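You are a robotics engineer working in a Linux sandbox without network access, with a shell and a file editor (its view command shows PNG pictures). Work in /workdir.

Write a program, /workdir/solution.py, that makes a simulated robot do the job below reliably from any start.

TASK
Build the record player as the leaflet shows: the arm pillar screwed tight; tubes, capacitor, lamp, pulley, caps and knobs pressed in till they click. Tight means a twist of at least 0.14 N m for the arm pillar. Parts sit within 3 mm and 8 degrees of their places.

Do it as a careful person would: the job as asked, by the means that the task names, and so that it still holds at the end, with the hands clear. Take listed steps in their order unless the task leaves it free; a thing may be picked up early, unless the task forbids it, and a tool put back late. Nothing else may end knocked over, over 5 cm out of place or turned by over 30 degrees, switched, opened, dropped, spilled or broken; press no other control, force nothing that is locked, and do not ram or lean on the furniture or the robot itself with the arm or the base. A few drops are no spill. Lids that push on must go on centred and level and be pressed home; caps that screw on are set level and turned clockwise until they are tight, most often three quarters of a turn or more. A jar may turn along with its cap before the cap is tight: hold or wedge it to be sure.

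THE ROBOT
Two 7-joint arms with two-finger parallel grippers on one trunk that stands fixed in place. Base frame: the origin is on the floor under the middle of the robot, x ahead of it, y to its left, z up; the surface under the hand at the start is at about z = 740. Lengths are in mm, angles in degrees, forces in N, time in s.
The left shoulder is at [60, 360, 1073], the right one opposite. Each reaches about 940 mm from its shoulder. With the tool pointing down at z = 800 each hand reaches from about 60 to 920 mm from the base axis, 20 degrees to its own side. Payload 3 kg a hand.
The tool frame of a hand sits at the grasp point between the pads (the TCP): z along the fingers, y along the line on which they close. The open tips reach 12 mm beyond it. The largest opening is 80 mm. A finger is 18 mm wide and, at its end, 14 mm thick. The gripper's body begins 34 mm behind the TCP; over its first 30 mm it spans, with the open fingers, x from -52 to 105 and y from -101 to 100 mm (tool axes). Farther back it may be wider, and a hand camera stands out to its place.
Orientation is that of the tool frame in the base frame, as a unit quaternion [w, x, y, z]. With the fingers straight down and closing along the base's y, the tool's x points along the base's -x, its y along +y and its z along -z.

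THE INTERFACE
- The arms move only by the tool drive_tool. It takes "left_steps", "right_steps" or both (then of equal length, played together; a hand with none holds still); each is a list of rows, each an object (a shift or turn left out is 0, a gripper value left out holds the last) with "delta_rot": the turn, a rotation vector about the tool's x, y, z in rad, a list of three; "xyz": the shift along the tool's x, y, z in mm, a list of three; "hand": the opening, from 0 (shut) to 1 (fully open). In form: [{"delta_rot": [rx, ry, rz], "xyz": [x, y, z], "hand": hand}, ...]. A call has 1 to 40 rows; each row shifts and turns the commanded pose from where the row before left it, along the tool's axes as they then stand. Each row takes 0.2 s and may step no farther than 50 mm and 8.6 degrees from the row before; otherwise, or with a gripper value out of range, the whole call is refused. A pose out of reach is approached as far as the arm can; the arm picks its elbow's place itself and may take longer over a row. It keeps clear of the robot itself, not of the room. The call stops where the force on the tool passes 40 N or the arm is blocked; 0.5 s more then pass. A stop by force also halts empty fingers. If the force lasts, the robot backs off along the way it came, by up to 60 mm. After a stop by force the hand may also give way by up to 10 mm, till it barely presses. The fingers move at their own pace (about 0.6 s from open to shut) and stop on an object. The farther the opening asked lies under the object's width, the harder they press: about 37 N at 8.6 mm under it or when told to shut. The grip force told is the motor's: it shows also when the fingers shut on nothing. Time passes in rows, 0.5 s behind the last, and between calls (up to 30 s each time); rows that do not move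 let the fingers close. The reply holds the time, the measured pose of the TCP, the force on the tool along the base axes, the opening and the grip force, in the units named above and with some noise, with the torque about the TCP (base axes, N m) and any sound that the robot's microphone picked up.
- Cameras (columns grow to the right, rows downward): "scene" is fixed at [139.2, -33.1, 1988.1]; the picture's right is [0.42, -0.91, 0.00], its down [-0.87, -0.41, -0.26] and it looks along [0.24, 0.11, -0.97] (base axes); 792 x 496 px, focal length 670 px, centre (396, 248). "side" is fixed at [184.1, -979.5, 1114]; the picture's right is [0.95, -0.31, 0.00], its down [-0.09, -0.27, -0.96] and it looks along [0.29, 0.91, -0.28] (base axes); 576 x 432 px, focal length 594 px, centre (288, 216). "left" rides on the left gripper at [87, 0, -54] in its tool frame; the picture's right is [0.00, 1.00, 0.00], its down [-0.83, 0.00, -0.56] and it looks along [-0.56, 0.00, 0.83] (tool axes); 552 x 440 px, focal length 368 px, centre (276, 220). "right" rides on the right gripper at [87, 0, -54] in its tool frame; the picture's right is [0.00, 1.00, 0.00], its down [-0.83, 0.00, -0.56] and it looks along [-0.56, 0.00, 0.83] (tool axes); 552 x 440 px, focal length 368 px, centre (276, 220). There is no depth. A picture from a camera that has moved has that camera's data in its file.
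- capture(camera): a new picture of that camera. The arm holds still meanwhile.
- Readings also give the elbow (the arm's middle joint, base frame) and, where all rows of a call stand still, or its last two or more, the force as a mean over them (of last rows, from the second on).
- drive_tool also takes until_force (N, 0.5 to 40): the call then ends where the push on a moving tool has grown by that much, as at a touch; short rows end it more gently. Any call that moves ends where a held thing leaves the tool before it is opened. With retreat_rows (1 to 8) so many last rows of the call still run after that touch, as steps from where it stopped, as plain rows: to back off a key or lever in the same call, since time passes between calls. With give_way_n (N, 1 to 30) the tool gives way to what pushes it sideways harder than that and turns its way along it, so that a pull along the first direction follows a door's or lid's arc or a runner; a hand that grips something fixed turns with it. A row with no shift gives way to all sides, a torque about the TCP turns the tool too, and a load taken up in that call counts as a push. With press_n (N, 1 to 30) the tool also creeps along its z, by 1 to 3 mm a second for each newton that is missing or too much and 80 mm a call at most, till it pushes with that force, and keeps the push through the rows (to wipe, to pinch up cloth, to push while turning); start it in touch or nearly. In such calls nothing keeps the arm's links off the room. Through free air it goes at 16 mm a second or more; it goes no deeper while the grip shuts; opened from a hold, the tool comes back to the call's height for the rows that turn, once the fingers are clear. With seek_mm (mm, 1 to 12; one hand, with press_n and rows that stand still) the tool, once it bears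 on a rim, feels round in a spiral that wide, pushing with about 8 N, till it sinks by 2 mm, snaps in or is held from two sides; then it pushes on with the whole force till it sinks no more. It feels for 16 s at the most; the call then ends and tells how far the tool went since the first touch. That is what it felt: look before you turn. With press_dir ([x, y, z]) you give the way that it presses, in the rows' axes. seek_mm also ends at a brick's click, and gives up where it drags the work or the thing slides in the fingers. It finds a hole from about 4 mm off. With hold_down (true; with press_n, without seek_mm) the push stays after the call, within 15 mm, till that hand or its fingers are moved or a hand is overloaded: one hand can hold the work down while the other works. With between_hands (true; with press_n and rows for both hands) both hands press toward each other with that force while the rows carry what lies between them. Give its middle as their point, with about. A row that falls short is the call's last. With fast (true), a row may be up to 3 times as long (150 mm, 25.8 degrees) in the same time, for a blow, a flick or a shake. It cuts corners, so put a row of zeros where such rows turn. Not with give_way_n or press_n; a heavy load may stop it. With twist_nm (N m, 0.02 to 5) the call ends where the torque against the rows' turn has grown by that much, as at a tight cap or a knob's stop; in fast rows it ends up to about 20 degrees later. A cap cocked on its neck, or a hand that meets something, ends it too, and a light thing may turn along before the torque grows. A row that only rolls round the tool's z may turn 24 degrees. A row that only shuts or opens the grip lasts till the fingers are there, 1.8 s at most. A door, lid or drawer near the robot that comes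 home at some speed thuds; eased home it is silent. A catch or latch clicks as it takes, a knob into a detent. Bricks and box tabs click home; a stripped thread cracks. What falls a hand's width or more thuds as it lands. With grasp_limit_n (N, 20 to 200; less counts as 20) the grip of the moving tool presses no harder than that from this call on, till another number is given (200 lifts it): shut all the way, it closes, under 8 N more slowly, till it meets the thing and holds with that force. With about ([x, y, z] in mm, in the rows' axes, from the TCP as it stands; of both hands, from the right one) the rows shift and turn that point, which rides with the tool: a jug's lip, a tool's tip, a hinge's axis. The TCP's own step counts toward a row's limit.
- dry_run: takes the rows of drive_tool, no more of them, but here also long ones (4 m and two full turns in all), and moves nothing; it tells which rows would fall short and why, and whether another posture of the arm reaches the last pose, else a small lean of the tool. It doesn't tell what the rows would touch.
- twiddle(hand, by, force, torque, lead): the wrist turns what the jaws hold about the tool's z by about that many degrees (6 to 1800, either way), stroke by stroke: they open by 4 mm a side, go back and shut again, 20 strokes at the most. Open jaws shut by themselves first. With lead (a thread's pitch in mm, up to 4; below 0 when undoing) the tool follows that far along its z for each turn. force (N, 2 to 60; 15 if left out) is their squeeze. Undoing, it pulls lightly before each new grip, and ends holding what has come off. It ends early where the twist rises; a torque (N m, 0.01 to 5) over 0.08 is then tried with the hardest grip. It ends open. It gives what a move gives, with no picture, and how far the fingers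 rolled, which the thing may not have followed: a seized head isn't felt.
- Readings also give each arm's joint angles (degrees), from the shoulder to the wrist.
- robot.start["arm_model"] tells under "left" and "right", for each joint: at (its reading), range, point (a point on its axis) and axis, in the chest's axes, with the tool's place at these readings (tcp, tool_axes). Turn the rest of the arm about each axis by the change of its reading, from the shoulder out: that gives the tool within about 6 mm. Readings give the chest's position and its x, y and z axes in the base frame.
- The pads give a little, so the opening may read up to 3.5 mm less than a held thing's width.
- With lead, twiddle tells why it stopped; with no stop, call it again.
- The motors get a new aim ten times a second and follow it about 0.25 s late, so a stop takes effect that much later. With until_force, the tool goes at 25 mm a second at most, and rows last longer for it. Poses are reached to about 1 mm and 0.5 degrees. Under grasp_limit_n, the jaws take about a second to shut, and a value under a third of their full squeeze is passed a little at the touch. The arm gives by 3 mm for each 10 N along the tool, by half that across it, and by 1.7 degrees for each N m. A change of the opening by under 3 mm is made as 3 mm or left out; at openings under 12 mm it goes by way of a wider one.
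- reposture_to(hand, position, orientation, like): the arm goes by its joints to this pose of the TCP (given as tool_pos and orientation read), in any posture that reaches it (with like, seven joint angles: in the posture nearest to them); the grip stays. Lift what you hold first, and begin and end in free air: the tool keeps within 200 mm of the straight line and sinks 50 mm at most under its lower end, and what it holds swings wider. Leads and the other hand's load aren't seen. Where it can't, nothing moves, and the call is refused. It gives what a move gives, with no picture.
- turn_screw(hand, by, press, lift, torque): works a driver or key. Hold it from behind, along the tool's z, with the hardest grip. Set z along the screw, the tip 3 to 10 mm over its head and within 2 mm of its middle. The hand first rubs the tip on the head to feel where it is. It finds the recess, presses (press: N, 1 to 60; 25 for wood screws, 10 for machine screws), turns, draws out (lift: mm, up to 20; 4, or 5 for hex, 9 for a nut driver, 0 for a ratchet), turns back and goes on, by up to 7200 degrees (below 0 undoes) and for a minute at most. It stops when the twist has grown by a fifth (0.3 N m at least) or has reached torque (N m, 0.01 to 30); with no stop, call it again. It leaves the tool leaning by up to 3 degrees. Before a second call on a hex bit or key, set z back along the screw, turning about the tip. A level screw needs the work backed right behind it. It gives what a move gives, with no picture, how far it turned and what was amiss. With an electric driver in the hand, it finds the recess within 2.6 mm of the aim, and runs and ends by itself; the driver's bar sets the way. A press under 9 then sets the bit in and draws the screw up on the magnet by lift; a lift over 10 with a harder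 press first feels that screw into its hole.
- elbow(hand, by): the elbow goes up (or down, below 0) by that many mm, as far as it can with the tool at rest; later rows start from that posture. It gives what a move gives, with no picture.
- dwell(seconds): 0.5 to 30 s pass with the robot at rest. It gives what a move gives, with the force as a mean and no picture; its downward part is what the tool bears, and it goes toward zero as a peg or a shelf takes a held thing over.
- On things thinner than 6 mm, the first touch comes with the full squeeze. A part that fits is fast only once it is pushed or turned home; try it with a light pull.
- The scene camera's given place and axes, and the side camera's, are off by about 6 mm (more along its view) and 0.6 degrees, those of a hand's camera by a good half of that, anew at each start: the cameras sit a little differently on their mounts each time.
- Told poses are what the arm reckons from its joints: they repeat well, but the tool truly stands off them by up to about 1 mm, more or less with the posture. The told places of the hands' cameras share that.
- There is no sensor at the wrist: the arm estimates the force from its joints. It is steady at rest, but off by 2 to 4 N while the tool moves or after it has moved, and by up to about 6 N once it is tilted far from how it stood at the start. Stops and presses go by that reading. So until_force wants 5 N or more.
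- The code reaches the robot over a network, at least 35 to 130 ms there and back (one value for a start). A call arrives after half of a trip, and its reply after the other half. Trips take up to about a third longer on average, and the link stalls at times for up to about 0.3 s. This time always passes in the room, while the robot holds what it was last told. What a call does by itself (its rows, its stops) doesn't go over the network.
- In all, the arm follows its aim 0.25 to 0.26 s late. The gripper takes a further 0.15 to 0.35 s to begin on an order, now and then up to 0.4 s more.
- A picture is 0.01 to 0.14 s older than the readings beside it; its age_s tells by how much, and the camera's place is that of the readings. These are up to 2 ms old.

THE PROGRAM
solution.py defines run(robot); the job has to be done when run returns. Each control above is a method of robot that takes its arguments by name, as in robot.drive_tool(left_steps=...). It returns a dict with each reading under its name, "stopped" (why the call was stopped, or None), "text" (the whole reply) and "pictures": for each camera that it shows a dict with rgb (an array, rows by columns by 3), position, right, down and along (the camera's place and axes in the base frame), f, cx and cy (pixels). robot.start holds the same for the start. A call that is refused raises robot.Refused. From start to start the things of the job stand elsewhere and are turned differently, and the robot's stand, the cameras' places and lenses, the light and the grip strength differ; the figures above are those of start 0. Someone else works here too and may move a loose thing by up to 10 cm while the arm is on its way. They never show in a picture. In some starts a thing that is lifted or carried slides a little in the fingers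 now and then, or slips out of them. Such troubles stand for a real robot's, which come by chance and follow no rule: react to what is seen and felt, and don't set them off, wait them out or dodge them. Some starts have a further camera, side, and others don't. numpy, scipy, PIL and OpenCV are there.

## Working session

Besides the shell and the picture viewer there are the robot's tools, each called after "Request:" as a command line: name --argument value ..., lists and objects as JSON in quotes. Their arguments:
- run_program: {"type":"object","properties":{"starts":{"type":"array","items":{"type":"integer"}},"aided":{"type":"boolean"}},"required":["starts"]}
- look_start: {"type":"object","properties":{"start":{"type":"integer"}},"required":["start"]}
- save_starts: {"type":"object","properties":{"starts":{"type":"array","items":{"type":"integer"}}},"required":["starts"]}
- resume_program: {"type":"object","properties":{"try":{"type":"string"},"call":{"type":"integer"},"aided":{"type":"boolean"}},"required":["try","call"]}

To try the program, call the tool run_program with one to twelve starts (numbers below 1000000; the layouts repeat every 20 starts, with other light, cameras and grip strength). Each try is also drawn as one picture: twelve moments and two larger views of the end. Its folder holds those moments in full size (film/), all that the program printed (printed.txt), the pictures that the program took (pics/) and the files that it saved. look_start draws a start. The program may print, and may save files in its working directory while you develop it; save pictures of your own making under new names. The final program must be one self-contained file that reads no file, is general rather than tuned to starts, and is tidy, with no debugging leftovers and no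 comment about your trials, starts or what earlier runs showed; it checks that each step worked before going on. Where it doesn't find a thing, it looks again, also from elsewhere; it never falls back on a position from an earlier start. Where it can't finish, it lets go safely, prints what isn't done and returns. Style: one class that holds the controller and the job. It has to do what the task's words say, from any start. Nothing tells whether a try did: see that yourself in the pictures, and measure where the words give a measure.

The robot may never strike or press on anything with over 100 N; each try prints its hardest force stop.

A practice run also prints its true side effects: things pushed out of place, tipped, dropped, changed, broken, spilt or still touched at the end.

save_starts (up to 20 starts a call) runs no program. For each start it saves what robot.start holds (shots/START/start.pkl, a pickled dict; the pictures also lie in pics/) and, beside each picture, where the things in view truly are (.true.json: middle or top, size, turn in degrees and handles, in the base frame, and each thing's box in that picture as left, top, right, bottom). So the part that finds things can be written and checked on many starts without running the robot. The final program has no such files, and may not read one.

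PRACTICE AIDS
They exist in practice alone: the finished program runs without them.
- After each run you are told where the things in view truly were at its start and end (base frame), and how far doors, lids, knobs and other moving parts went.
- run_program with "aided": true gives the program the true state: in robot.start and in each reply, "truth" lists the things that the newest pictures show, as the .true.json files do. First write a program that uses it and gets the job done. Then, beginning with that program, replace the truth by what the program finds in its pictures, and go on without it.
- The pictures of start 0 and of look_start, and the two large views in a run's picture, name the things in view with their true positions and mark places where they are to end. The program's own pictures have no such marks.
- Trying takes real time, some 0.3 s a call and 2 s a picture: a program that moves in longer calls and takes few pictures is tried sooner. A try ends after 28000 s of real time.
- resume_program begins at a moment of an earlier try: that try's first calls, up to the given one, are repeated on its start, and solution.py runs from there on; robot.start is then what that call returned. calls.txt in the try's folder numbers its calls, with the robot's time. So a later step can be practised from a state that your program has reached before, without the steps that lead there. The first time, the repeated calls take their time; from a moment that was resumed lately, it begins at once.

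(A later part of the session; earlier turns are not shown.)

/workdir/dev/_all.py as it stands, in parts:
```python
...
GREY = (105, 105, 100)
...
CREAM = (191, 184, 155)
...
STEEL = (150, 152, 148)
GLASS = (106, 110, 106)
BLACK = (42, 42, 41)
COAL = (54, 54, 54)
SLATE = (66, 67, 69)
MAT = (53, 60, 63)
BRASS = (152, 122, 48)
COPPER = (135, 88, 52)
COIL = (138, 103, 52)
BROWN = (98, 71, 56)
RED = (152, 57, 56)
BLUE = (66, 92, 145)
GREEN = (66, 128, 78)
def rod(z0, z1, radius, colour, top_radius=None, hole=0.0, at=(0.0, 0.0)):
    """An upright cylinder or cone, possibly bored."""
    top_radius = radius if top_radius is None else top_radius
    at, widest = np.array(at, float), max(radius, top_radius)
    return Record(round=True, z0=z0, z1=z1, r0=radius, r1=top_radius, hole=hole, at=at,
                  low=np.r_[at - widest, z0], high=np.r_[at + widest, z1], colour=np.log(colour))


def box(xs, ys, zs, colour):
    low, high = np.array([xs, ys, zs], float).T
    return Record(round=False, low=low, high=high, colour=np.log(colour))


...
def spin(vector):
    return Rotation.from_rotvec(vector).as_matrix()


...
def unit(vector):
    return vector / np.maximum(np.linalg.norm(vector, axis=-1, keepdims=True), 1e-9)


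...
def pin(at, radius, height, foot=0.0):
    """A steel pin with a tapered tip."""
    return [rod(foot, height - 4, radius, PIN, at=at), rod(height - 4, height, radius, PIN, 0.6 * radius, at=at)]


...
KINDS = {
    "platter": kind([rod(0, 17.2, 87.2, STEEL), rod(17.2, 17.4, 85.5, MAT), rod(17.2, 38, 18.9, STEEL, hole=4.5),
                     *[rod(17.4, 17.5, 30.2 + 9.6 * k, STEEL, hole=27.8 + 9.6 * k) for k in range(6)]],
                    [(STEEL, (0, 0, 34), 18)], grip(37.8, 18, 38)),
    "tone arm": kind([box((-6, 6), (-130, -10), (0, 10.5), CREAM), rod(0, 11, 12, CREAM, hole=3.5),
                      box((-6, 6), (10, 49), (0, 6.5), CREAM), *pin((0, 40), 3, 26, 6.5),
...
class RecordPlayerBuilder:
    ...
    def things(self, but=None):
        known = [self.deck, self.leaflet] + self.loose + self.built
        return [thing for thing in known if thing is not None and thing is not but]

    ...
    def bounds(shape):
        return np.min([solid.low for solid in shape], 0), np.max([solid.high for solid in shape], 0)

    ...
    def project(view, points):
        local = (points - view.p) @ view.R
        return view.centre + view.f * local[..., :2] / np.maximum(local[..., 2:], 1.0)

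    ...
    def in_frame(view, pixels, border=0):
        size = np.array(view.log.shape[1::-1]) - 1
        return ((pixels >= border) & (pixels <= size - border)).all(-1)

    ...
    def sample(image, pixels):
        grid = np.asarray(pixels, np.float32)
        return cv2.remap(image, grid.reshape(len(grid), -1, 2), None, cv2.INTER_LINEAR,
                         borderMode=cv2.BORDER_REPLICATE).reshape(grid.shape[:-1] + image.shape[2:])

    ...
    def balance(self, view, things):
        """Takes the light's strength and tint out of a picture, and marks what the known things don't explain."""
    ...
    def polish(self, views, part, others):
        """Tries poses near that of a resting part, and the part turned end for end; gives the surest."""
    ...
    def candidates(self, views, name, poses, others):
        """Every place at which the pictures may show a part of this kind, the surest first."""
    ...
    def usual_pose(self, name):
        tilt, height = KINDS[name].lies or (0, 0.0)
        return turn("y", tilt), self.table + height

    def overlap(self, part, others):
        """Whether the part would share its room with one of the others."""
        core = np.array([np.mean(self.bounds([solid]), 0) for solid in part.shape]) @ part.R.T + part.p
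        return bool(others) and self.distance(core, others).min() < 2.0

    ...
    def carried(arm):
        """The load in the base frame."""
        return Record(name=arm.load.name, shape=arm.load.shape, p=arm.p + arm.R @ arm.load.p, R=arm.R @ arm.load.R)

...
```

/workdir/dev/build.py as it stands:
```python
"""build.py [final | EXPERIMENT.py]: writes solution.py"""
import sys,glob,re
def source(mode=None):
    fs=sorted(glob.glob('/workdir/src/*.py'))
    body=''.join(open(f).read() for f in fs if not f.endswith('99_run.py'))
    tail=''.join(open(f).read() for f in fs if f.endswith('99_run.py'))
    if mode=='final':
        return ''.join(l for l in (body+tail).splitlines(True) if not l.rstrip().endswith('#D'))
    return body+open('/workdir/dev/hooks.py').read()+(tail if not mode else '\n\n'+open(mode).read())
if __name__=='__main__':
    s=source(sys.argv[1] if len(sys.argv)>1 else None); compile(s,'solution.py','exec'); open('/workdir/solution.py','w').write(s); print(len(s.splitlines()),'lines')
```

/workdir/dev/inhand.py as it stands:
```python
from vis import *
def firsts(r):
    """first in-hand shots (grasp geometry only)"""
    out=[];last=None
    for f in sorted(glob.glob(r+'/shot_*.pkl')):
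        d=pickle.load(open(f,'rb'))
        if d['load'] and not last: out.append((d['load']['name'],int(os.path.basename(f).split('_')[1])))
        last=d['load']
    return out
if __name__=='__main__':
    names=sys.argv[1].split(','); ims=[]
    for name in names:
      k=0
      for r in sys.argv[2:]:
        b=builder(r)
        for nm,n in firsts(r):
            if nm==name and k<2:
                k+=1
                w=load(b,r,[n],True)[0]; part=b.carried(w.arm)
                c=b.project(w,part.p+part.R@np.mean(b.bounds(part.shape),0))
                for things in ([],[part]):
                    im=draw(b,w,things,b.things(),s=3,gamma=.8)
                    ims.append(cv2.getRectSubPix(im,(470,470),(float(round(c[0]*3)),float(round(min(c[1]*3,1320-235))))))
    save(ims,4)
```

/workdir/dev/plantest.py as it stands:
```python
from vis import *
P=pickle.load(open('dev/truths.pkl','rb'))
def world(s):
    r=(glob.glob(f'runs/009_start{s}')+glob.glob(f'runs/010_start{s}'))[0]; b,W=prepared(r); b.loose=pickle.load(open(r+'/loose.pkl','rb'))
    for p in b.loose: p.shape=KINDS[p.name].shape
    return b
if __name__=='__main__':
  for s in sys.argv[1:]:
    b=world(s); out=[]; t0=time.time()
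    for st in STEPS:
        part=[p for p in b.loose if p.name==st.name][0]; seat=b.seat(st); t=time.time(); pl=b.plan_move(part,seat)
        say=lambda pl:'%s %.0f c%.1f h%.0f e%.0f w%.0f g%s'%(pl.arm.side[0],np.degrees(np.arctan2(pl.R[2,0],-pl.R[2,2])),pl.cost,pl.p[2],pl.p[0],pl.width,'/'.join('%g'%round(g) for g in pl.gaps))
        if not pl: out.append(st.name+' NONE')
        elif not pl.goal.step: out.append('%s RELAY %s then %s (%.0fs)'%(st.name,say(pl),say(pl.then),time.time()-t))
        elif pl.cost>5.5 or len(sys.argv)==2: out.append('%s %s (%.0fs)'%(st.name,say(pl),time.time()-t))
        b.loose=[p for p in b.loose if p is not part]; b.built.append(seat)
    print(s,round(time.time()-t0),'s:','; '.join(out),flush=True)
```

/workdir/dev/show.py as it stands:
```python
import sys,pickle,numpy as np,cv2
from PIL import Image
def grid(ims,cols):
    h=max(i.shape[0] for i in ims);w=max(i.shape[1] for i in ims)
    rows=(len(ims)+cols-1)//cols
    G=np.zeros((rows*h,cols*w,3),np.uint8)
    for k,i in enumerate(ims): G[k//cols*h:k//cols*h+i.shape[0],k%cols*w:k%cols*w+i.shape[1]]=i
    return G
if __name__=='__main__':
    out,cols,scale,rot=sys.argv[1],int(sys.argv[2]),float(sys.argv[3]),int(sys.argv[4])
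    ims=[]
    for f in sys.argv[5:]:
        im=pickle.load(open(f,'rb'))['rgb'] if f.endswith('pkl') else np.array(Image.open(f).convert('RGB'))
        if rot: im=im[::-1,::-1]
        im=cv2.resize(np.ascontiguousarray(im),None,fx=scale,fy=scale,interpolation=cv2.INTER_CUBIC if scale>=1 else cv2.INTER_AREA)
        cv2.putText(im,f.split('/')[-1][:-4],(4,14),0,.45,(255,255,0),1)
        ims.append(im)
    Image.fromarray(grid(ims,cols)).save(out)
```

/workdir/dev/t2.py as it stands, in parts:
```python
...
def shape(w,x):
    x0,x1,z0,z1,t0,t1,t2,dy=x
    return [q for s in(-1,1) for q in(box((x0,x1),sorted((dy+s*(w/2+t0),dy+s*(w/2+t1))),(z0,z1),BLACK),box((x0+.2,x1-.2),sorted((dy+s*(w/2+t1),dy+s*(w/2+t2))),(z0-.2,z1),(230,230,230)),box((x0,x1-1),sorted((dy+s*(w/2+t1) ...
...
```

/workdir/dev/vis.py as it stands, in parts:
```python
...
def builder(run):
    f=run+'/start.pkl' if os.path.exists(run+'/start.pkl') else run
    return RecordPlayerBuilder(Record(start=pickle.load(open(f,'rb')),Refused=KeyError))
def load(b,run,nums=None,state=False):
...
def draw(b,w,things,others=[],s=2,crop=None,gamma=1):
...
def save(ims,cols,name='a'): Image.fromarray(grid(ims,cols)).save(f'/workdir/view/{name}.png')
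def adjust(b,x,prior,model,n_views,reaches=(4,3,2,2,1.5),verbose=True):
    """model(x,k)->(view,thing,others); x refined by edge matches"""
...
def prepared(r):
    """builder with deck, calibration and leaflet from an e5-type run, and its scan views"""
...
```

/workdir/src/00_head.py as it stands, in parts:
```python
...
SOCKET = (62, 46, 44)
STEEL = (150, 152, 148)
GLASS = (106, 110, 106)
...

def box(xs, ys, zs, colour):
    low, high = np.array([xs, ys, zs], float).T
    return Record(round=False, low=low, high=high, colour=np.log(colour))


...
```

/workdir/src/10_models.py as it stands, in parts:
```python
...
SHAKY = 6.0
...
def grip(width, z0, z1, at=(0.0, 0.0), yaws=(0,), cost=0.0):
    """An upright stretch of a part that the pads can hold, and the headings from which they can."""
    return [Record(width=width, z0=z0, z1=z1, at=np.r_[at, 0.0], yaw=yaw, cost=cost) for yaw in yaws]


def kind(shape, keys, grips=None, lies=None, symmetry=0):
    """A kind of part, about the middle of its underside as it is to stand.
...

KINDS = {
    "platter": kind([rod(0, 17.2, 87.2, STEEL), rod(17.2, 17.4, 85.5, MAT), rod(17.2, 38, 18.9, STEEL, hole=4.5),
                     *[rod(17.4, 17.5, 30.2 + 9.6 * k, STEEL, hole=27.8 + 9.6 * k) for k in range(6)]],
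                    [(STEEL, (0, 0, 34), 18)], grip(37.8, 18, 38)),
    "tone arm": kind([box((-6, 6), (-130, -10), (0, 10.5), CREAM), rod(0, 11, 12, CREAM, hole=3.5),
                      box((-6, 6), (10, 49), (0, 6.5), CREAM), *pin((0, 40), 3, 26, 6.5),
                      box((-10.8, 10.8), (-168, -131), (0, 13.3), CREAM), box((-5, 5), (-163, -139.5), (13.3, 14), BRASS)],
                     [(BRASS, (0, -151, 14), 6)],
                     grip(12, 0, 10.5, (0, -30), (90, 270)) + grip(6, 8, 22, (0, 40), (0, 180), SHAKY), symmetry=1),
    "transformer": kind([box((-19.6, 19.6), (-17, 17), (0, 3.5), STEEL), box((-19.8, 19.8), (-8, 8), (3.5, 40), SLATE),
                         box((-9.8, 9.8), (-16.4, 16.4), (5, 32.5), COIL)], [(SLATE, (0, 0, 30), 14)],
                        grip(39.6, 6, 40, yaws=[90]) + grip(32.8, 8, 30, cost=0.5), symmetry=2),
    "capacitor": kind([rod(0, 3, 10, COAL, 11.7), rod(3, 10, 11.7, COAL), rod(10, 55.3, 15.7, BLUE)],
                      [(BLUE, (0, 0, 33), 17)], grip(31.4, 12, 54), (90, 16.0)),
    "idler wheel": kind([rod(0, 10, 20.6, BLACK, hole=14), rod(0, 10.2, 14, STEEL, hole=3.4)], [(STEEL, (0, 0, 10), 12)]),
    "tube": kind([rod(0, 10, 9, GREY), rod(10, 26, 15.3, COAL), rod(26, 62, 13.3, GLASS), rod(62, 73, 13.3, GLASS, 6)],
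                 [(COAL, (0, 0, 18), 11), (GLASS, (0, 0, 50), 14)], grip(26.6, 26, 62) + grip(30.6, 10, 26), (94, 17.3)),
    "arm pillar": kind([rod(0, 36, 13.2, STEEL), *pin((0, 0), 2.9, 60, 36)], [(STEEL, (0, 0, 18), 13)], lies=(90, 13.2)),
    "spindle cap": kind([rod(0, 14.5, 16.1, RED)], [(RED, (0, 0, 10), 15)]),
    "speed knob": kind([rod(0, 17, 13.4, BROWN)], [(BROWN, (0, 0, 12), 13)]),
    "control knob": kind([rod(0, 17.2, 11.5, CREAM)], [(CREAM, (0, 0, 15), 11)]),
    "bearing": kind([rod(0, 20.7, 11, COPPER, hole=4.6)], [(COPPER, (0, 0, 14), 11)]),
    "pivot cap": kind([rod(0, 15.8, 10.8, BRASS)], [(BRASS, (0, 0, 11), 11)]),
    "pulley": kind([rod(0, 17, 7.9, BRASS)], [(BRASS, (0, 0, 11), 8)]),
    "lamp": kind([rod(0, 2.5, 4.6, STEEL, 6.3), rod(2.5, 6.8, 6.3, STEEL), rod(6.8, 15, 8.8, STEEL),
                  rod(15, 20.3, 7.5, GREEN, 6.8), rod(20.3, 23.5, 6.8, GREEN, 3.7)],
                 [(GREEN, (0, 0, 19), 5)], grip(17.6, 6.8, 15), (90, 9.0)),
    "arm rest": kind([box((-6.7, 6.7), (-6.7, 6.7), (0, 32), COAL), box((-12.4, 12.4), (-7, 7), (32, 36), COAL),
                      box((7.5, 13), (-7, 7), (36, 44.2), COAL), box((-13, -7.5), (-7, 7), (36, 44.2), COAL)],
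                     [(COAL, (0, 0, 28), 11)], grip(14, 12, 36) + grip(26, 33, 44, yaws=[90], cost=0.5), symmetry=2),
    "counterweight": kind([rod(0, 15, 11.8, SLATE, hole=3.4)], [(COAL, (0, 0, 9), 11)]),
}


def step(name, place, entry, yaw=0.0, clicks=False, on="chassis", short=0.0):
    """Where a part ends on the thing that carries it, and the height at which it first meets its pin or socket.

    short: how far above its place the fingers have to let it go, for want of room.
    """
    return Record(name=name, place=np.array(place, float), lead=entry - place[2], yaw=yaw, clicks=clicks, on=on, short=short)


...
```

```bash
cd /workdir && cat > dev/shapefit.py <<'E'
"""shapefit.py NAMES: refines shape parameters on in-hand and close shots"""
from inhand import *
RUNS=sys.argv[2:] or ['runs/018_start%d'%s for s in (7,8,15,16)]
def capf(c): return lambda r,h,dz,dr,f: [rod(0,h-dz,r-f,c,r),rod(h-dz,h,r,c,r-dr)]
M={'pulley':(capf(BRASS),[7.9,18,1.5,1.2,0.2],[.5,.5,1,1,.5]),
 'spindle cap':(capf(RED),[16,16,2,2,.5],[.5,.5,1,1,.5]),
 'speed knob':(capf(BROWN),[13,18,2,1.7,.5],[.5,.5,1,1,.5]),
 'control knob':(capf(CREAM),[11.2,18,2,1.7,.5],[.5,.5,1,1,.5]),
 'pivot cap':(capf(BRASS),[10.8,17,2,1.5,.2],[.5,.5,1,1,.5]),
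 'bearing':(lambda r,h,o:[rod(0,h,r,COPPER,hole=o)],[11,20.7,4.6],[.5,.5,.5]),
 'counterweight':(lambda r,h,o:[rod(0,h,r,SLATE,hole=o)],[11.8,15,3.4],[.5,.5,.5]),
 'idler wheel':(lambda r,h,r2,h2,o:[rod(0,h,r,BLACK,hole=r2),rod(0,h2,r2,STEEL,hole=o)],[20.6,10,14,10.4,3.4],[.5]*5),
 'capacitor':(lambda a,z,r,h,r2,h2,r3:[rod(0,3,10,COAL,a),rod(3,z,a,COAL),rod(z,h,r,BLUE),rod(h,h2,r3,(190,190,190))],[11.7,10,15.7,55.3,0,56.7,13.3],[.5,1,.5,1,0,1,1]),
 'tube':(lambda a,z,r,z2,g,z3:[rod(0,z,a,GREY),rod(z,z2,r,COAL),rod(z2,z3,g,GLASS),rod(z3,73,g,GLASS,6)],[9,10,15.3,26,13.3,62],[.5,1,.5,1,.5,1]),
 'lamp':(lambda a,z,r,z2,g,z3,h:[rod(0,2.5,4.6,STEEL,a),rod(2.5,z,a,STEEL),rod(z,z2,r,STEEL),rod(z2,z3,g,GREEN,6.8),rod(z3,h,6.8,GREEN,3.7)],[6.3,6.8,8.8,15,7.5,20.3,23.5],[.5]*7),
 'arm pillar':(lambda r,h,a,t:[rod(0,h,r,STEEL),*pin((0,0),a,t,h)],[13.2,36,2.9,60],[.5,1,.5,1]),
 'arm rest':(lambda a,z,w,d,z2,i,h:[box((-a,a),(-a,a),(0,z),COAL),box((-w,w),(-d,d),(z,z2),COAL),box((i,w),(-d,d),(z2,h),COAL),box((-w,-i),(-d,d),(z2,h),COAL)],[6.7,32,12.8,7,36,7.5,44.2],[.5,1.5,.5,.5,1,.5,.7]),
 'transformer':(lambda a,d,z,w,t,h,c,e,z0,z1:[box((-a,a),(-d,d),(0,z),STEEL),box((-w,w),(-t,t),(z,h),SLATE),box((-c,c),(-e,e),(z0,z1),COIL)],[19.6,17,3.5,19.8,8,40,9.8,16.4,5,32.5],[.5,.5,1,.5,.5,.5,.5,.5,1.5,1]),
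 'platter':(lambda r,h,a,t,o:[rod(0,h,r,STEEL),rod(h,h+.2,85.5,MAT),rod(h,t,a,STEEL,hole=o),*[rod(h+.2,h+.3,30.2+9.6*k,STEEL,hole=27.8+9.6*k) for k in range(6)]],[87.2,17.2,18.9,39,4.5],[.5,1,.5,1.5,.5])}
for name in (M if sys.argv[1]=='all' else sys.argv[1].split(',')):
    f,x0,pr=M[name]; V=[]
    for r in RUNS:
        for nm,n in firsts(r):
            if nm!=name: continue
            b=builder(r); w=load(b,r,[n],True)[0]; part=b.carried(w.arm); V.append((w,part,b.things(),w.arm.R,[.4,.3,.4,0]))
            tool=w.arm.R
            for k in (1,2):
                b=builder(r); w=load(b,r,[n-k],True)[0]
                if 'recheck' not in w.tag: continue
                P=[p for p in b.loose if p.name==name]; p=min(P,key=lambda p:np.linalg.norm(p.p-w.arm.p))
                b.balance(w,b.things()); o=b.things(but=p); p=b.polish([w],p,o)
                if p.sure>.3: V.append((w,p,o,np.eye(3),[2,2,.3,.03 if KINDS[name].symmetry or KINDS[name].lies else 0]))
    n=len(x0); cache_={}
    def model(x,k):
        w,p,o,A,_=V[k]; t=copy(p); key=tuple(x[:n]); t.shape=cache_.setdefault(key,f(*x[:n])); d=x[n+4*k:n+4*k+4]
        t.p=p.p+A@d[:3]; t.R=spin([0,0,d[3]])@p.R
        return w,t,o+[w.fingers]
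    x,sd=adjust(b,x0+[0]*4*len(V),pr+sum([v[4] for v in V],[]),model,len(V),(6,4,3,2,1.5))
    print(name,len(V),x[:n],'+-',sd[:n].max(),'| hand',np.array([x[n+4*k:n+4*k+3] for k,v in enumerate(V) if v[4][0]<1]).round(1).tolist(),flush=True)
E
time python dev/shapefit.py all
```

```text
n 1469 rms 0.21827663824140597 inl 0.8366235534377128
pulley 12 [ 7.99 17.82  1.24  1.07  0.19] +- 0.1387344131208879 | hand [[0.1, -0.0, -0.2], [0.1, 0.1, 0.5], [-0.3, -0.1, -0.2], [-0.4, 0.1, -0.5]]
n 1958 rms 0.21693655120015062 inl 0.8524004085801838
spindle cap 9 [15.98 15.88  1.62  1.41  0.24] +- 0.1614625211222981 | hand [[-0.3, 0.0, -0.3], [0.3, -0.1, 0.5], [-0.1, 0.0, -0.1]]
n 1702 rms 0.2582096321949936 inl 0.7961222091656874
speed knob 9 [13.79 17.72  2.54  1.76  0.41] +- 0.18927492148434158 | hand [[-0.5, -0.0, -0.5], [-0.5, -0.1, -0.4], [-0.8, -0.0, -0.5]]
n 2952 rms 0.2192362886126694 inl 0.7710027100271003
control knob 18 [11.63 18.83  2.65  1.68  0.07] +- 0.18251059109966428 | hand [[0.1, -0.1, -0.1], [-0.5, -0.1, -0.7], [0.2, -0.0, -0.1], [-0.5, -0.1, -0.4], [0.0, -0.0, -0.0], [-0.1, 0.4, -0.0]]
n 399 rms 0.2525427706633489 inl 0.6416040100250626
pivot cap 3 [10.64 17.13  1.66  1.07  0.11] +- 0.40967441696438384 | hand [[-0.2, -0.1, -0.2]]
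n 1705 rms 0.30502180525740913 inl 0.6240469208211143
bearing 12 [10.8  20.88  4.95] +- 0.2418713935513827 | hand [[1.1, -0.0, 1.4], [-0.1, -0.1, -0.0], [-0.5, -0.1, -0.4], [0.2, -0.0, -0.1]]
n 401 rms 0.209883921613566 inl 0.773067331670823
counterweight 3 [12.04 13.92  3.57] +- 0.16432637584634835 | hand [[-0.4, 0.1, -0.2]]
n 4377 rms 0.2014902042864777 inl 0.8341329677861549
idler wheel 12 [20.57  9.92 14.15  9.9   3.46] +- 0.04871118012409994 | hand [[0.1, -0.1, -0.4], [0.3, -0.0, -0.3], [1.0, -0.1, -0.4], [0.1, -0.1, -0.3]]
n 2226 rms 0.2708480182431777 inl 0.7286612758310872
capacitor 8 [11.67  9.99 15.83 55.1   0.   57.25 13.38] +- 0.12528537841781992 | hand [[0.4, -0.1, 0.1], [1.1, -0.0, -1.0], [-0.0, -0.1, -0.1]]
n 4148 rms 0.27097169491022516 inl 0.6282545805207329
tube 15 [ 8.86  9.73 15.2  25.61 12.77 60.73] +- 0.11270188229744028 | hand [[-0.3, -0.0, 0.1], [0.4, 0.1, -0.1], [-0.4, -0.3, -1.0], [0.2, 0.2, -0.7], [0.1, 0.0, -0.6]]
n 772 rms 0.24497660303694882 inl 0.7474093264248705
lamp 6 [ 6.12  6.62  9.   15.34  7.82 20.74 22.94] +- 0.14380579844382518 | hand [[-0.2, -0.0, -0.4], [-0.4, -0.0, -0.6]]
n 428 rms 0.22172541906882806 inl 0.7242990654205608
arm pillar 3 [13.6  34.13  2.79 59.6 ] +- 0.3282123665029933 | hand [[-0.4, -0.0, -0.4]]
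n 1423 rms 0.19037945132558942 inl 0.8924806746310612
arm rest 9 [ 6.75 31.78 13.07  7.03 33.52  9.51 43.71] +- 0.20807108505924476 | hand [[-0.2, 0.1, -0.3], [-0.6, 0.0, -0.7], [-0.2, -0.1, -0.5]]
n 2431 rms 0.2198010276410251 inl 0.7832167832167832
transformer 6 [19.87 16.81  4.13 19.89  7.84 39.28 10.17 16.46  5.95 32.09] +- 0.28595387569278136 | hand [[-0.1, -0.1, 0.2], [0.0, -0.1, 0.0]]
n 71911 rms 0.26675844291231116 inl 0.9098329879990544
platter 11 [87.54 19.13 19.06 39.65  4.48] +- 0.09978534092009095 | hand [[0.5, -0.0, -0.1], [0.9, 0.0, -0.3], [0.5, -0.0, 0.1], [1.0, -0.0, -0.4]]
real	0m33.587s
user	0m33.113s
sys	0m0.708s
```

```bash
cd /workdir && cp -r src /workdir/dev/src_v1 && python - <<'E'
import re
p='src/10_models.py'; s=open(p).read()
a=s.index('KINDS = {'); b=s.index('def step(')
s=s[:a]+'''KINDS = {
    "platter": kind([rod(0, 19, 87.5, STEEL), rod(19, 19.2, 85.5, MAT), rod(19, 39.7, 19, STEEL, hole=4.5),
                     *[rod(19.2, 19.3, 30.2 + 9.6 * k, STEEL, hole=27.8 + 9.6 * k) for k in range(6)]],
                    [(STEEL, (0, 0, 35), 18)], grip(38, 20, 39)),
    "tone arm": kind([box((-6, 6), (-130, -10), (0, 10.5), CREAM), rod(0, 11, 12, CREAM, hole=3.5),
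                      box((-6, 6), (10, 49), (0, 6.5), CREAM), *pin((0, 40), 3, 26, 6.5),
                      box((-10.8, 10.8), (-168, -131), (0, 13.3), CREAM), box((-5, 5), (-163, -139.5), (13.3, 14), BRASS)],
                     [(BRASS, (0, -151, 14), 6)],
                     grip(12, 0, 10.5, (0, -30), (90, 270)) + grip(6, 8, 22, (0, 40), (0, 180), SHAKY), symmetry=1),
    "transformer": kind([box((-19.9, 19.9), (-16.9, 16.9), (0, 4), STEEL), box((-19.9, 19.9), (-7.9, 7.9), (4, 39.5), SLATE),
                         box((-10.1, 10.1), (-16.5, 16.5), (6, 32.1), COIL)], [(SLATE, (0, 0, 30), 14)],
                        grip(39.8, 6, 39, yaws=[90]) + grip(34, 8, 30, cost=0.5), symmetry=2),
    "capacitor": kind([rod(0, 3, 10, COAL, 11.7), rod(3, 10, 11.7, COAL), rod(10, 55.2, 15.8, BLUE), rod(55.2, 57.2, 13.4, FOIL)],
                      [(BLUE, (0, 0, 33), 17)], grip(31.6, 12, 54), (90, 16.0)),
    "idler wheel": kind([rod(0, 10, 20.6, BLACK, hole=14.1), rod(0, 10.1, 14.1, STEEL, hole=3.5)], [(STEEL, (0, 0, 10), 12)]),
    "tube": kind([rod(0, 9.8, 8.9, GREY), rod(9.8, 25.6, 15.2, COAL), rod(25.6, 61, 13.1, GLASS), rod(61, 73, 13.1, GLASS, 6)],
                 [(COAL, (0, 0, 18), 11), (GLASS, (0, 0, 50), 14)], grip(26.6, 26, 59) + grip(30.4, 10, 25.5), (94, 17.3)),
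    "arm pillar": kind([rod(0, 34.8, 13.4, STEEL), *pin((0, 0), 2.85, 59.7, 34.8)], [(STEEL, (0, 0, 18), 13)], lies=(90, 13.3)),
    "spindle cap": kind(cap(15.9, 15.9, 1.7, RED), [(RED, (0, 0, 10), 15)]),
    "speed knob": kind(cap(13.5, 17.8, 2.3, BROWN), [(BROWN, (0, 0, 12), 13)]),
    "control knob": kind(cap(11.55, 18.5, 2.4, CREAM), [(CREAM, (0, 0, 15), 11)]),
    "bearing": kind([rod(0, 20.9, 10.9, COPPER, hole=4.8)], [(COPPER, (0, 0, 14), 11)]),
    "pivot cap": kind(cap(10.65, 17, 1.5, BRASS), [(BRASS, (0, 0, 11), 11)]),
    "pulley": kind(cap(7.9, 17.8, 1.3, BRASS), [(BRASS, (0, 0, 11), 8)]),
    "lamp": kind([rod(0, 2.5, 4.6, STEEL, 6.1), rod(2.5, 6.6, 6.1, STEEL), rod(6.6, 15.3, 9, STEEL),
                  rod(15.3, 20.7, 7.8, GREEN, 6.8), rod(20.7, 23.2, 6.8, GREEN, 3.7)],
                 [(GREEN, (0, 0, 19), 5)], grip(18, 6.6, 15.3), (90, 9.0)),
    "arm rest": kind([box((-6.75, 6.75), (-6.75, 6.75), (0, 31.8), COAL), box((-13, 13), (-7, 7), (31.8, 35), COAL),
                      box((9, 13), (-7, 7), (35, 43.8), COAL), box((-13, -9), (-7, 7), (35, 43.8), COAL)],
                     [(COAL, (0, 0, 28), 11)], grip(14, 12, 35) + grip(26, 32, 43.5, yaws=[90], cost=0.5), symmetry=2),
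    "counterweight": kind([rod(0, 14.3, 12, SLATE, hole=3.5)], [(COAL, (0, 0, 9), 11)]),
}


'''+s[b:]
s=s.replace('''def step(name''','''def step(name''')
open(p,'w').write(s)
p='src/00_head.py'; s=open(p).read()
s=s.replace('STEEL = (150','FOIL = (190, 190, 190)\nSTEEL = (150')
s=s.replace('''def box(''','''def cap(radius, height, bevel, colour):
    """A closed cylinder with a bevelled top."""
    return [rod(0, height - bevel, radius, colour), rod(height - bevel, height, radius, colour, radius - 0.75 * bevel)]


def box(''')
open(p,'w').write(s)
E
cat > dev/t.py <<'E'
from plantest import *
b=world(18); r=glob.glob('runs/010_start18')[0]; _,W=prepared(r)
for w in W: b.balance(w,b.things()[:2])
T=[t for t in P[18].values() if 'tube' in t['name']]; print([(t['centre'],t['yaw']) for t in T])
C=b.candidates(W,'tube',[b.usual_pose('tube')],b.things()[:2])
for c in C: print(c.p,c.sure,c.terms)
ims=[]
for c in C[:3]+[Record(p=np.array(t['centre']),shape=None) for t in T]:
    V=sorted(W,key=lambda w:np.linalg.norm(b.project(w,c.p)-w.centre))[:2]
    for w in V:
        im=draw(b,w,[c] if c.shape else [],s=2); x=b.project(w,c.p)*2; ims.append(cv2.getRectSubPix(im,(360,360),(float(x[0]),float(x[1]))))
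save(ims,4)
E
python dev/t.py
```

```text
[([335.0, 310.0, 755.0], -84.0)]
[331.03 345.15 757.39] 0.6050557555310171 (0.671399981240251, np.float64(0.8575304182017542), np.float64(0.9470624315275059), 2)
[492.18 189.59 757.39] 0.58074921719001 (0.6446806625548444, np.float64(0.8697572350843172), np.float64(0.9330177992153847), 2)
[661.39 364.86 757.39] 0.2747850767488746 (0.3870175241563176, np.float64(0.7148359343749866), np.float64(0.705210304025065), 2)
[ 629.43 -626.61  757.39] 0.27364173881723247 (0.3035141345641603, np.float64(0.8656196920062926), np.float64(0.9390305323968963), 2)
```

View /workdir/view/a.png

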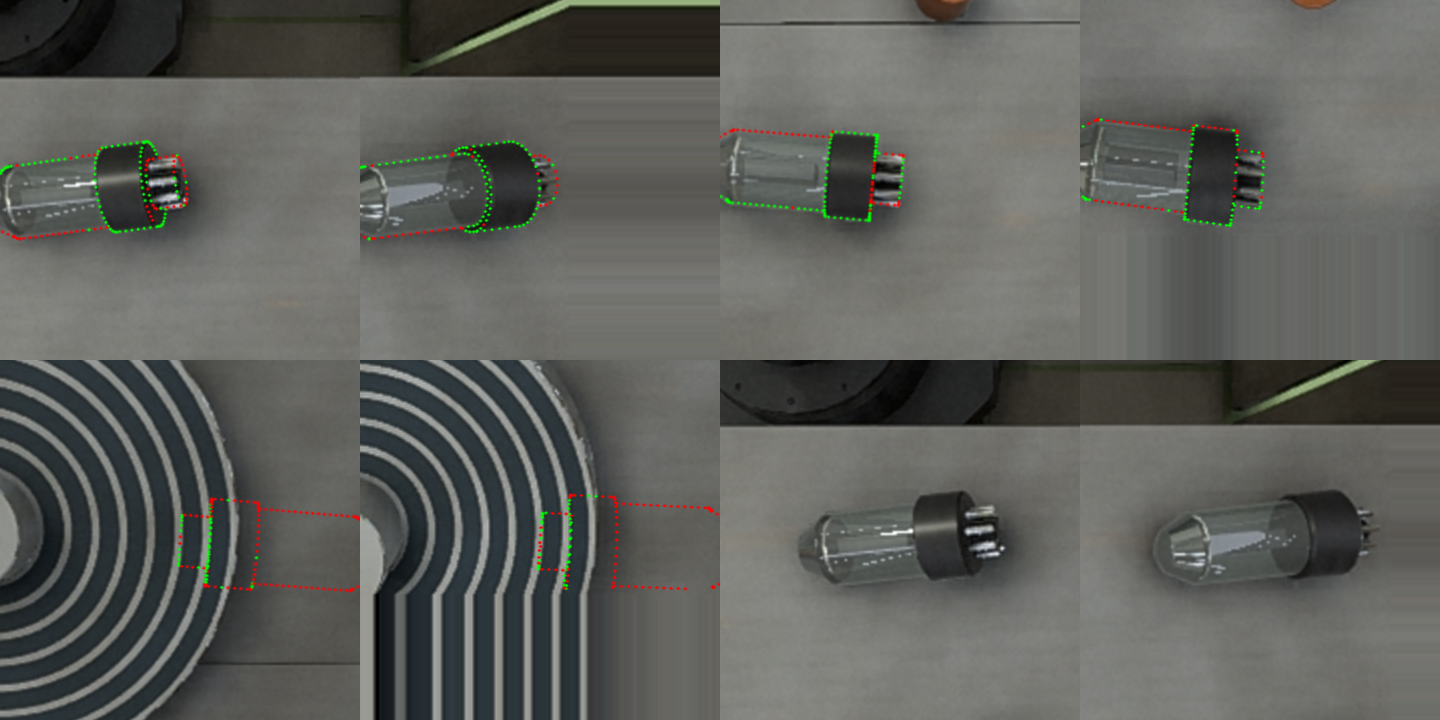

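```bash
cd /workdir && cat > dev/slidetest.py <<'E'
from inhand import *
def slide(self, arm, view):
    part, others = self.carried(arm), self.things() + [view.fingers]
    slopes = [cv2.Sobel(cv2.GaussianBlur(view.rgb, (0, 0), 0.8), -1, *order, scale=0.25) / view.smooth for order in ((1, 0), (0, 1))]
    away = unit(arm.R @ ((part.p + part.R @ np.mean(self.bounds(part.shape),0) - view.p) @ arm.R * [1, 0, 1]))
    basis = np.array([away, 0.3 * np.cross(away, arm.R[:, 1])])
    def scores(shift, reach, grain):
        moved = copy(part); moved.p = part.p + shift
        edges = self.edges(view, moved, others, 5)
        grid = np.stack(np.meshgrid(np.arange(-reach, reach + .01, grain), np.arange(-reach, reach + .01, grain*0.3)/0.3, indexing='ij'), -1) @ basis
        pixels = self.project(view, edges.points[:, None] + grid.reshape(-1, 3))
        gx, gy = (self.sample(s, pixels) for s in slopes)
        nx, ny = edges.normals.T[:, :, None, None]
        across, along = np.linalg.norm(gx*nx+gy*ny, axis=-1), np.linalg.norm(gy*nx-gx*ny, axis=-1)
        sc = (np.clip((across - along)/SAT, 0, 1)**POW * self.in_frame(view, pixels)).sum(0)/(len(pixels)+5)
        return sc.reshape(grid.shape[:2]), grid + shift
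    sc, grid = scores(np.zeros(3), 13, 1.0)
    peaks = np.argwhere(sc == ndimage.maximum_filter(sc, (5, 9)))
    peaks = sorted(map(tuple, peaks), key=lambda c: -sc[c])[:5]
    found = []
    for start in [np.zeros(3)] + [grid[c] for c in peaks]:
        s, g = scores(start, 1.2, 0.4); c = np.unravel_index(s.argmax(), s.shape); found.append((s[c], g[c]))
    return found, basis
SAT=float(os.environ.get('SAT',.3)); POW=float(os.environ.get('POW',.7))
if __name__=='__main__':
  rng=np.random.default_rng(0); R={}
  for r in sys.argv[1:]:
    for nm,n in firsts(r):
      b=builder(r); w0,*rest=load(b,r,[n],True); true=copy(w0.arm.load)
      for k in (0,1):
        W=load(b,r,[n+k],True)
        if not W or not W[0].arm.load: continue
        w=W[0]; arm=w.arm
        for mag in (0,4,9):
            a=rng.uniform(0,6.28); d=mag*np.array([np.cos(a),0,np.sin(a)]); arm.load=copy(true); arm.load.p=true.p-d
            F,basis=slide(b,arm,w); best=max(F,key=lambda f:f[0]); e=best[1]-arm.R@d
            rival=max([f[0] for f in F if np.linalg.norm(f[1]-best[1])>3]+[0])
            R.setdefault(nm,[]).append((mag,e@basis[0],e@basis[1]/.3,best[0],best[0]-F[0][0],best[0]-rival,n+k,int(r.split('start')[1])))
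  for nm,v in R.items():
    v=np.array(v); print('%-14s n%3d along %5.1f +-%4.1f across %5.1f +-%4.1f score %.2f..%.2f margin min %.2f; gain at 0: max %.2f, at 4: min %.2f'%(nm,len(v),np.median(v[:,1]),np.median(np.abs(v[:,1]-np.median(v[:,1])))*1.5,np.median(v[:,2]),np.median(np.abs(v[:,2]-np.median(v[:,2])))*1.5,v[:,3].min(),v[:,3].max(),v[:,5].min(),v[v[:,0]==0,4].max(),v[v[:,0]==4,4].min()),
      [(int(x[7]),int(x[6]),int(x[0]),round(x[1],1),round(x[2],1)) for x in v.tolist() if np.hypot(x[1],x[2])>2][:6])
E
time python dev/slidetest.py runs/018_start{7,8,15,16}
```

```text
bearing        n 24 along   1.7 +- 0.8 across  -0.1 +- 0.5 score 0.76..0.82 margin min 0.03; gain at 0: max 0.28, at 4: min 0.00 [(7, 3, 0, 1.6, -2.2), (7, 3, 4, 1.5, -2.0), (7, 3, 9, 1.3, -2.1), (7, 4, 0, 2.8, -2.1), (7, 4, 4, 2.2, -2.1), (7, 4, 9, 2.8, -2.2)]
pulley         n 24 along   1.0 +- 1.8 across   0.1 +- 0.6 score 0.69..0.89 margin min 0.00; gain at 0: max 0.03, at 4: min 0.04 [(7, 9, 4, 2.3, -0.0), (7, 10, 9, 2.2, -0.1), (8, 9, 4, -2.2, -0.4), (15, 10, 0, 3.2, 0.4), (15, 10, 4, 3.3, 0.5), (15, 10, 9, 3.7, 0.4)]
idler wheel    n 24 along   0.1 +- 0.4 across  -0.0 +- 0.1 score 0.85..0.89 margin min 0.16; gain at 0: max 0.00, at 4: min 0.04 []
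platter        n 24 along  -0.6 +- 0.4 across  -0.2 +- 0.1 score 0.96..0.98 margin min 0.51; gain at 0: max 0.01, at 4: min 0.46 []
spindle cap    n 15 along   0.8 +- 0.4 across   0.3 +- 0.2 score 0.73..0.88 margin min 0.10; gain at 0: max 0.02, at 4: min 0.00 [(8, 27, 0, 2.0, 0.4), (8, 27, 4, 2.7, 0.4)]
capacitor      n 18 along  -1.4 +- 1.3 across   0.1 +- 0.1 score 0.60..0.96 margin min 0.07; gain at 0: max 0.02, at 4: min 0.04 [(15, 33, 0, -2.4, 0.3), (15, 33, 4, -2.4, 0.2), (15, 33, 9, -2.2, 0.0), (15, 34, 0, -2.4, 0.2), (15, 34, 4, -2.3, 0.2), (15, 34, 9, -2.4, 0.1)]
tube           n 30 along   0.6 +- 0.6 across   0.1 +- 0.2 score 0.69..0.84 margin min 0.01; gain at 0: max 0.43, at 4: min 0.01 [(15, 45, 0, 9.6, 3.4), (15, 45, 4, 9.9, 3.6), (15, 45, 9, 9.6, 3.6), (15, 46, 0, 11.0, 3.7), (15, 46, 4, 10.2, 3.3), (15, 46, 9, 11.1, 2.8)]
lamp           n 12 along  -1.8 +- 1.0 across   0.3 +- 0.3 score 0.68..0.77 margin min 0.02; gain at 0: max 0.07, at 4: min 0.14 [(8, 45, 0, -2.0, 0.2), (8, 45, 4, -2.1, 0.1), (15, 52, 0, -2.8, 0.4), (15, 52, 4, -3.1, 0.4)]
transformer    n 12 along   0.8 +- 0.6 across  -0.2 +- 0.1 score 0.72..0.76 margin min 0.17; gain at 0: max 0.00, at 4: min 0.17 []
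speed knob     n 18 along   0.6 +- 0.3 across   0.9 +- 0.6 score 0.60..0.75 margin min 0.03; gain at 0: max 0.03, at 4: min 0.24 [(8, 57, 0, 2.8, 1.1), (8, 57, 4, 2.6, 1.2), (8, 57, 9, 1.9, 1.3)]
control knob   n 36 along   1.8 +- 3.7 across   0.9 +- 0.7 score 0.48..0.70 margin min 0.00; gain at 0: max 0.05, at 4: min 0.00 [(8, 63, 4, 3.3, 0.8), (8, 63, 9, 17.6, 4.8), (8, 64, 4, 17.1, 3.4), (8, 64, 9, 18.0, 2.8), (8, 69, 0, 10.0, 2.8), (8, 69, 4, 10.4, 2.7)]
arm rest       n 18 along   1.3 +- 1.3 across   0.4 +- 0.2 score 0.62..0.87 margin min 0.01; gain at 0: max 0.03, at 4: min 0.00 [(8, 76, 0, 2.2, 0.4), (8, 76, 4, 2.2, 0.4), (8, 77, 0, 2.6, 0.3), (8, 77, 4, 2.8, 0.3), (15, 84, 9, 2.2, 0.9), (16, 79, 0, 2.2, 0.4)]
arm pillar     n  6 along  -0.3 +- 1.8 across  -1.5 +- 1.5 score 0.54..0.61 margin min 0.00; gain at 0: max 0.06, at 4: min 0.02 [(16, 72, 0, -1.4, -2.7), (16, 72, 4, -2.0, -2.5), (16, 72, 9, -2.2, -2.5)]
tone arm       n  6 along   0.0 +- 0.0 across   0.6 +- 0.0 score 0.57..0.65 margin min 0.26; gain at 0: max 0.00, at 4: min 0.19 []
counterweight  n  6 along   1.0 +- 0.4 across   0.1 +- 0.1 score 0.79..0.82 margin min 0.01; gain at 0: max 0.00, at 4: min 0.05 [(16, 90, 4, 3.8, 0.7)]
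pivot cap      n  6 along   0.4 +- 0.6 across   0.2 +- 0.1 score 0.79..0.84 margin min 0.18; gain at 0: max 0.00, at 4: min 0.04 []
real	1m2.449s
user	0m55.589s
sys	0m9.215s
```

```bash
cd /workdir && cat > dev/rechecktest.py <<'E'
from vis import *
R={}
for r in sys.argv[1:]:
    for f in sorted(glob.glob(r+'/shot_*recheck*.pkl')):
        n=int(os.path.basename(f).split('_')[1]); b=builder(r); w=load(b,r,[n],True)[0]
        k=w.d['built']; L=b.loose[:len(b.loose)-k]
        part=min(L,key=lambda p:np.linalg.norm((p.p+p.R@np.mean(b.bounds(p.shape),0)-w.arm.p)[:2])*(0.3 if p.name=='tone arm' else 1)); o=b.things(but=part)
        near=w.arm.p[2]-b.table<80
        b.balance(w,o); sh=b.showing; b.showing=lambda v,p,o,least=.15:sh(v,p,o,.15)
        s=b.polish([w],part,o); gone=[]
        for d in ([45,0,0],[0,45,0],[0,-45,0]):
            g=copy(part); g.p=part.p+(w.R@np.array([d[1],d[0],0]))*[1,1,0]*(2 if part.name=='platter' else 1)
            if not b.overlap(g,b.things()): gone.append(b.polish([w],g,b.things()).sure)
        R.setdefault((part.name,near),[]).append((s.sure,max(gone+[0]),r[-2:],n,np.round(getattr(s,'terms',0),2)))
for k,v in sorted(R.items()):
    print(k,' '.join('%.2f'%x[0] for x in v),'| gone',' '.join('%.2f'%x[1] for x in v),[x[2:] for x in v if x[0]<.4])
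E
time python dev/rechecktest.py runs/018_start{7,8,15,16}
```

```text
('arm pillar', np.False_) 0.66 0.67 0.67 | gone 0.28 0.19 0.10 []
('arm pillar', np.True_) 0.17 0.52 | gone 0.28 0.10 [('15', 80, array([0.19, 0.77, 0.96, 1.  ]))]
('arm rest', np.False_) 0.78 0.70 0.82 | gone 0.10 0.05 0.08 []
('arm rest', np.True_) 0.76 0.74 0.77 | gone 0.09 0.14 0.06 []
('bearing', np.False_) 0.67 0.40 0.47 0.54 | gone 0.03 0.04 0.03 0.05 [('t8', 1, array([0.72, 0.52, 0.59, 1.  ]))]
('bearing', np.True_) 0.57 0.33 0.48 0.47 | gone 0.02 0.04 0.05 0.04 [('t8', 2, array([0.51, 0.62, 0.7 , 1.  ]))]
('capacitor', np.False_) 0.63 0.72 0.52 | gone 0.11 0.07 0.06 []
('capacitor', np.True_) 0.62 0.55 0.58 | gone 0.15 0.12 0.08 []
('control knob', np.False_) 0.89 0.79 0.75 0.77 0.86 0.83 | gone 0.18 0.21 0.17 0.09 0.11 0.10 []
('control knob', np.True_) 0.75 0.79 0.77 0.61 0.82 0.81 | gone 0.18 0.18 0.15 0.11 0.12 0.08 []
('counterweight', np.False_) 0.74 | gone 0.04 []
('counterweight', np.True_) 0.56 | gone 0.06 []
('idler wheel', np.False_) 0.77 0.76 0.68 0.79 | gone 0.08 0.17 0.18 0.09 []
('idler wheel', np.True_) 0.83 0.77 0.77 0.82 | gone 0.10 0.18 0.20 0.09 []
('lamp', np.False_) 0.63 0.65 0.58 0.28 | gone 0.59 0.13 0.10 0.08 [('16', 49, array([0.35, 0.77, 0.81, 1.  ]))]
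('lamp', np.True_) 0.60 0.67 0.52 0.61 | gone 0.23 0.20 0.09 0.24 []
('pivot cap', np.False_) 0.66 | gone 0.03 []
('pivot cap', np.True_) 0.77 | gone 0.03 []
('platter', np.False_) 0.87 0.88 0.90 0.89 | gone 0.16 0.17 0.14 0.11 []
('platter', np.True_) 0.74 0.62 0.63 0.16 | gone 0.15 0.15 0.11 0.03 [('16', 20, array([0.94, 0.2 , 0.14, 1.  ]))]
('pulley', np.False_) 0.73 0.60 0.71 0.82 | gone 0.03 0.03 0.03 0.01 []
('pulley', np.True_) 0.68 0.65 0.80 0.79 | gone 0.03 0.04 0.05 0.01 []
('speed knob', np.False_) 0.83 0.73 0.77 | gone 0.08 0.06 0.03 []
('speed knob', np.True_) 0.81 0.78 0.78 | gone 0.07 0.08 0.04 []
('spindle cap', np.False_) 0.85 0.78 0.78 0.83 | gone 0.01 0.03 0.02 0.01 []
('spindle cap', np.True_) 0.73 0.85 0.74 0.01 | gone 0.02 0.03 0.02 0.04 [('16', 26, array([0.07, 0.02, 0.95, 1.  ]))]
('tone arm', np.False_) 0.73 0.77 0.79 | gone 0.22 0.16 0.05 []
('tone arm', np.True_) 0.71 0.66 0.89 | gone 0.25 0.20 0.05 []
('transformer', np.False_) 0.75 0.71 | gone 0.12 0.09 []
('transformer', np.True_) 0.70 0.70 | gone 0.13 0.11 []
('tube', np.False_) 0.48 0.59 0.64 0.66 0.54 0.51 | gone 0.21 0.09 0.18 0.15 0.16 0.07 []
('tube', np.True_) 0.51 0.62 0.55 0.58 0.50 0.49 | gone 0.22 0.08 0.14 0.23 0.17 0.06 []
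real	1m8.080s
user	1m7.371s
sys	0m0.864s
```

```bash
cd /workdir && cat > dev/t.py <<'E'
from vis import *
ims=[]
for s,n,name in ((15,79,'arm pillar'),(15,80,'arm pillar'),(16,49,'lamp'),(16,50,'lamp'),(16,20,'platter'),(8,2,'bearing')):
    r=f'runs/018_start{s}'; b=builder(r); w=load(b,r,[n],True)[0]; p=[p for p in b.loose if p.name==name][0]
    ims.append(draw(b,w,[p],s=1)); print(s,n,p.p+p.R@np.mean(b.bounds(p.shape),0),[(t['centre'],t['yaw']) for t in w.d['truth'] if name in t['name']])
save(ims,3)
E
python dev/t.py
```

```text
15 79 [ 681.47 -369.59  753.41] [([681.0, -370.0, 753.0], 113.0)]
15 80 [ 681.35 -369.96  753.41] [([703.0, -320.0, 754.0], 17.0)]
16 49 [465.63 188.47 749.01] [([462.0, 183.0, 749.0], -130.0)]
16 50 [463.88 185.23 749.01] [([462.0, 183.0, 749.0], -130.0)]
16 20 [690.12 300.22 759.92] [([551.0, -32.0, 812.0], 19.0), ([691.0, 302.0, 760.0], 3.0)]
8 2 [458.59 514.25 750.35] [([458.0, 514.0, 750.0], 75.0)]
```

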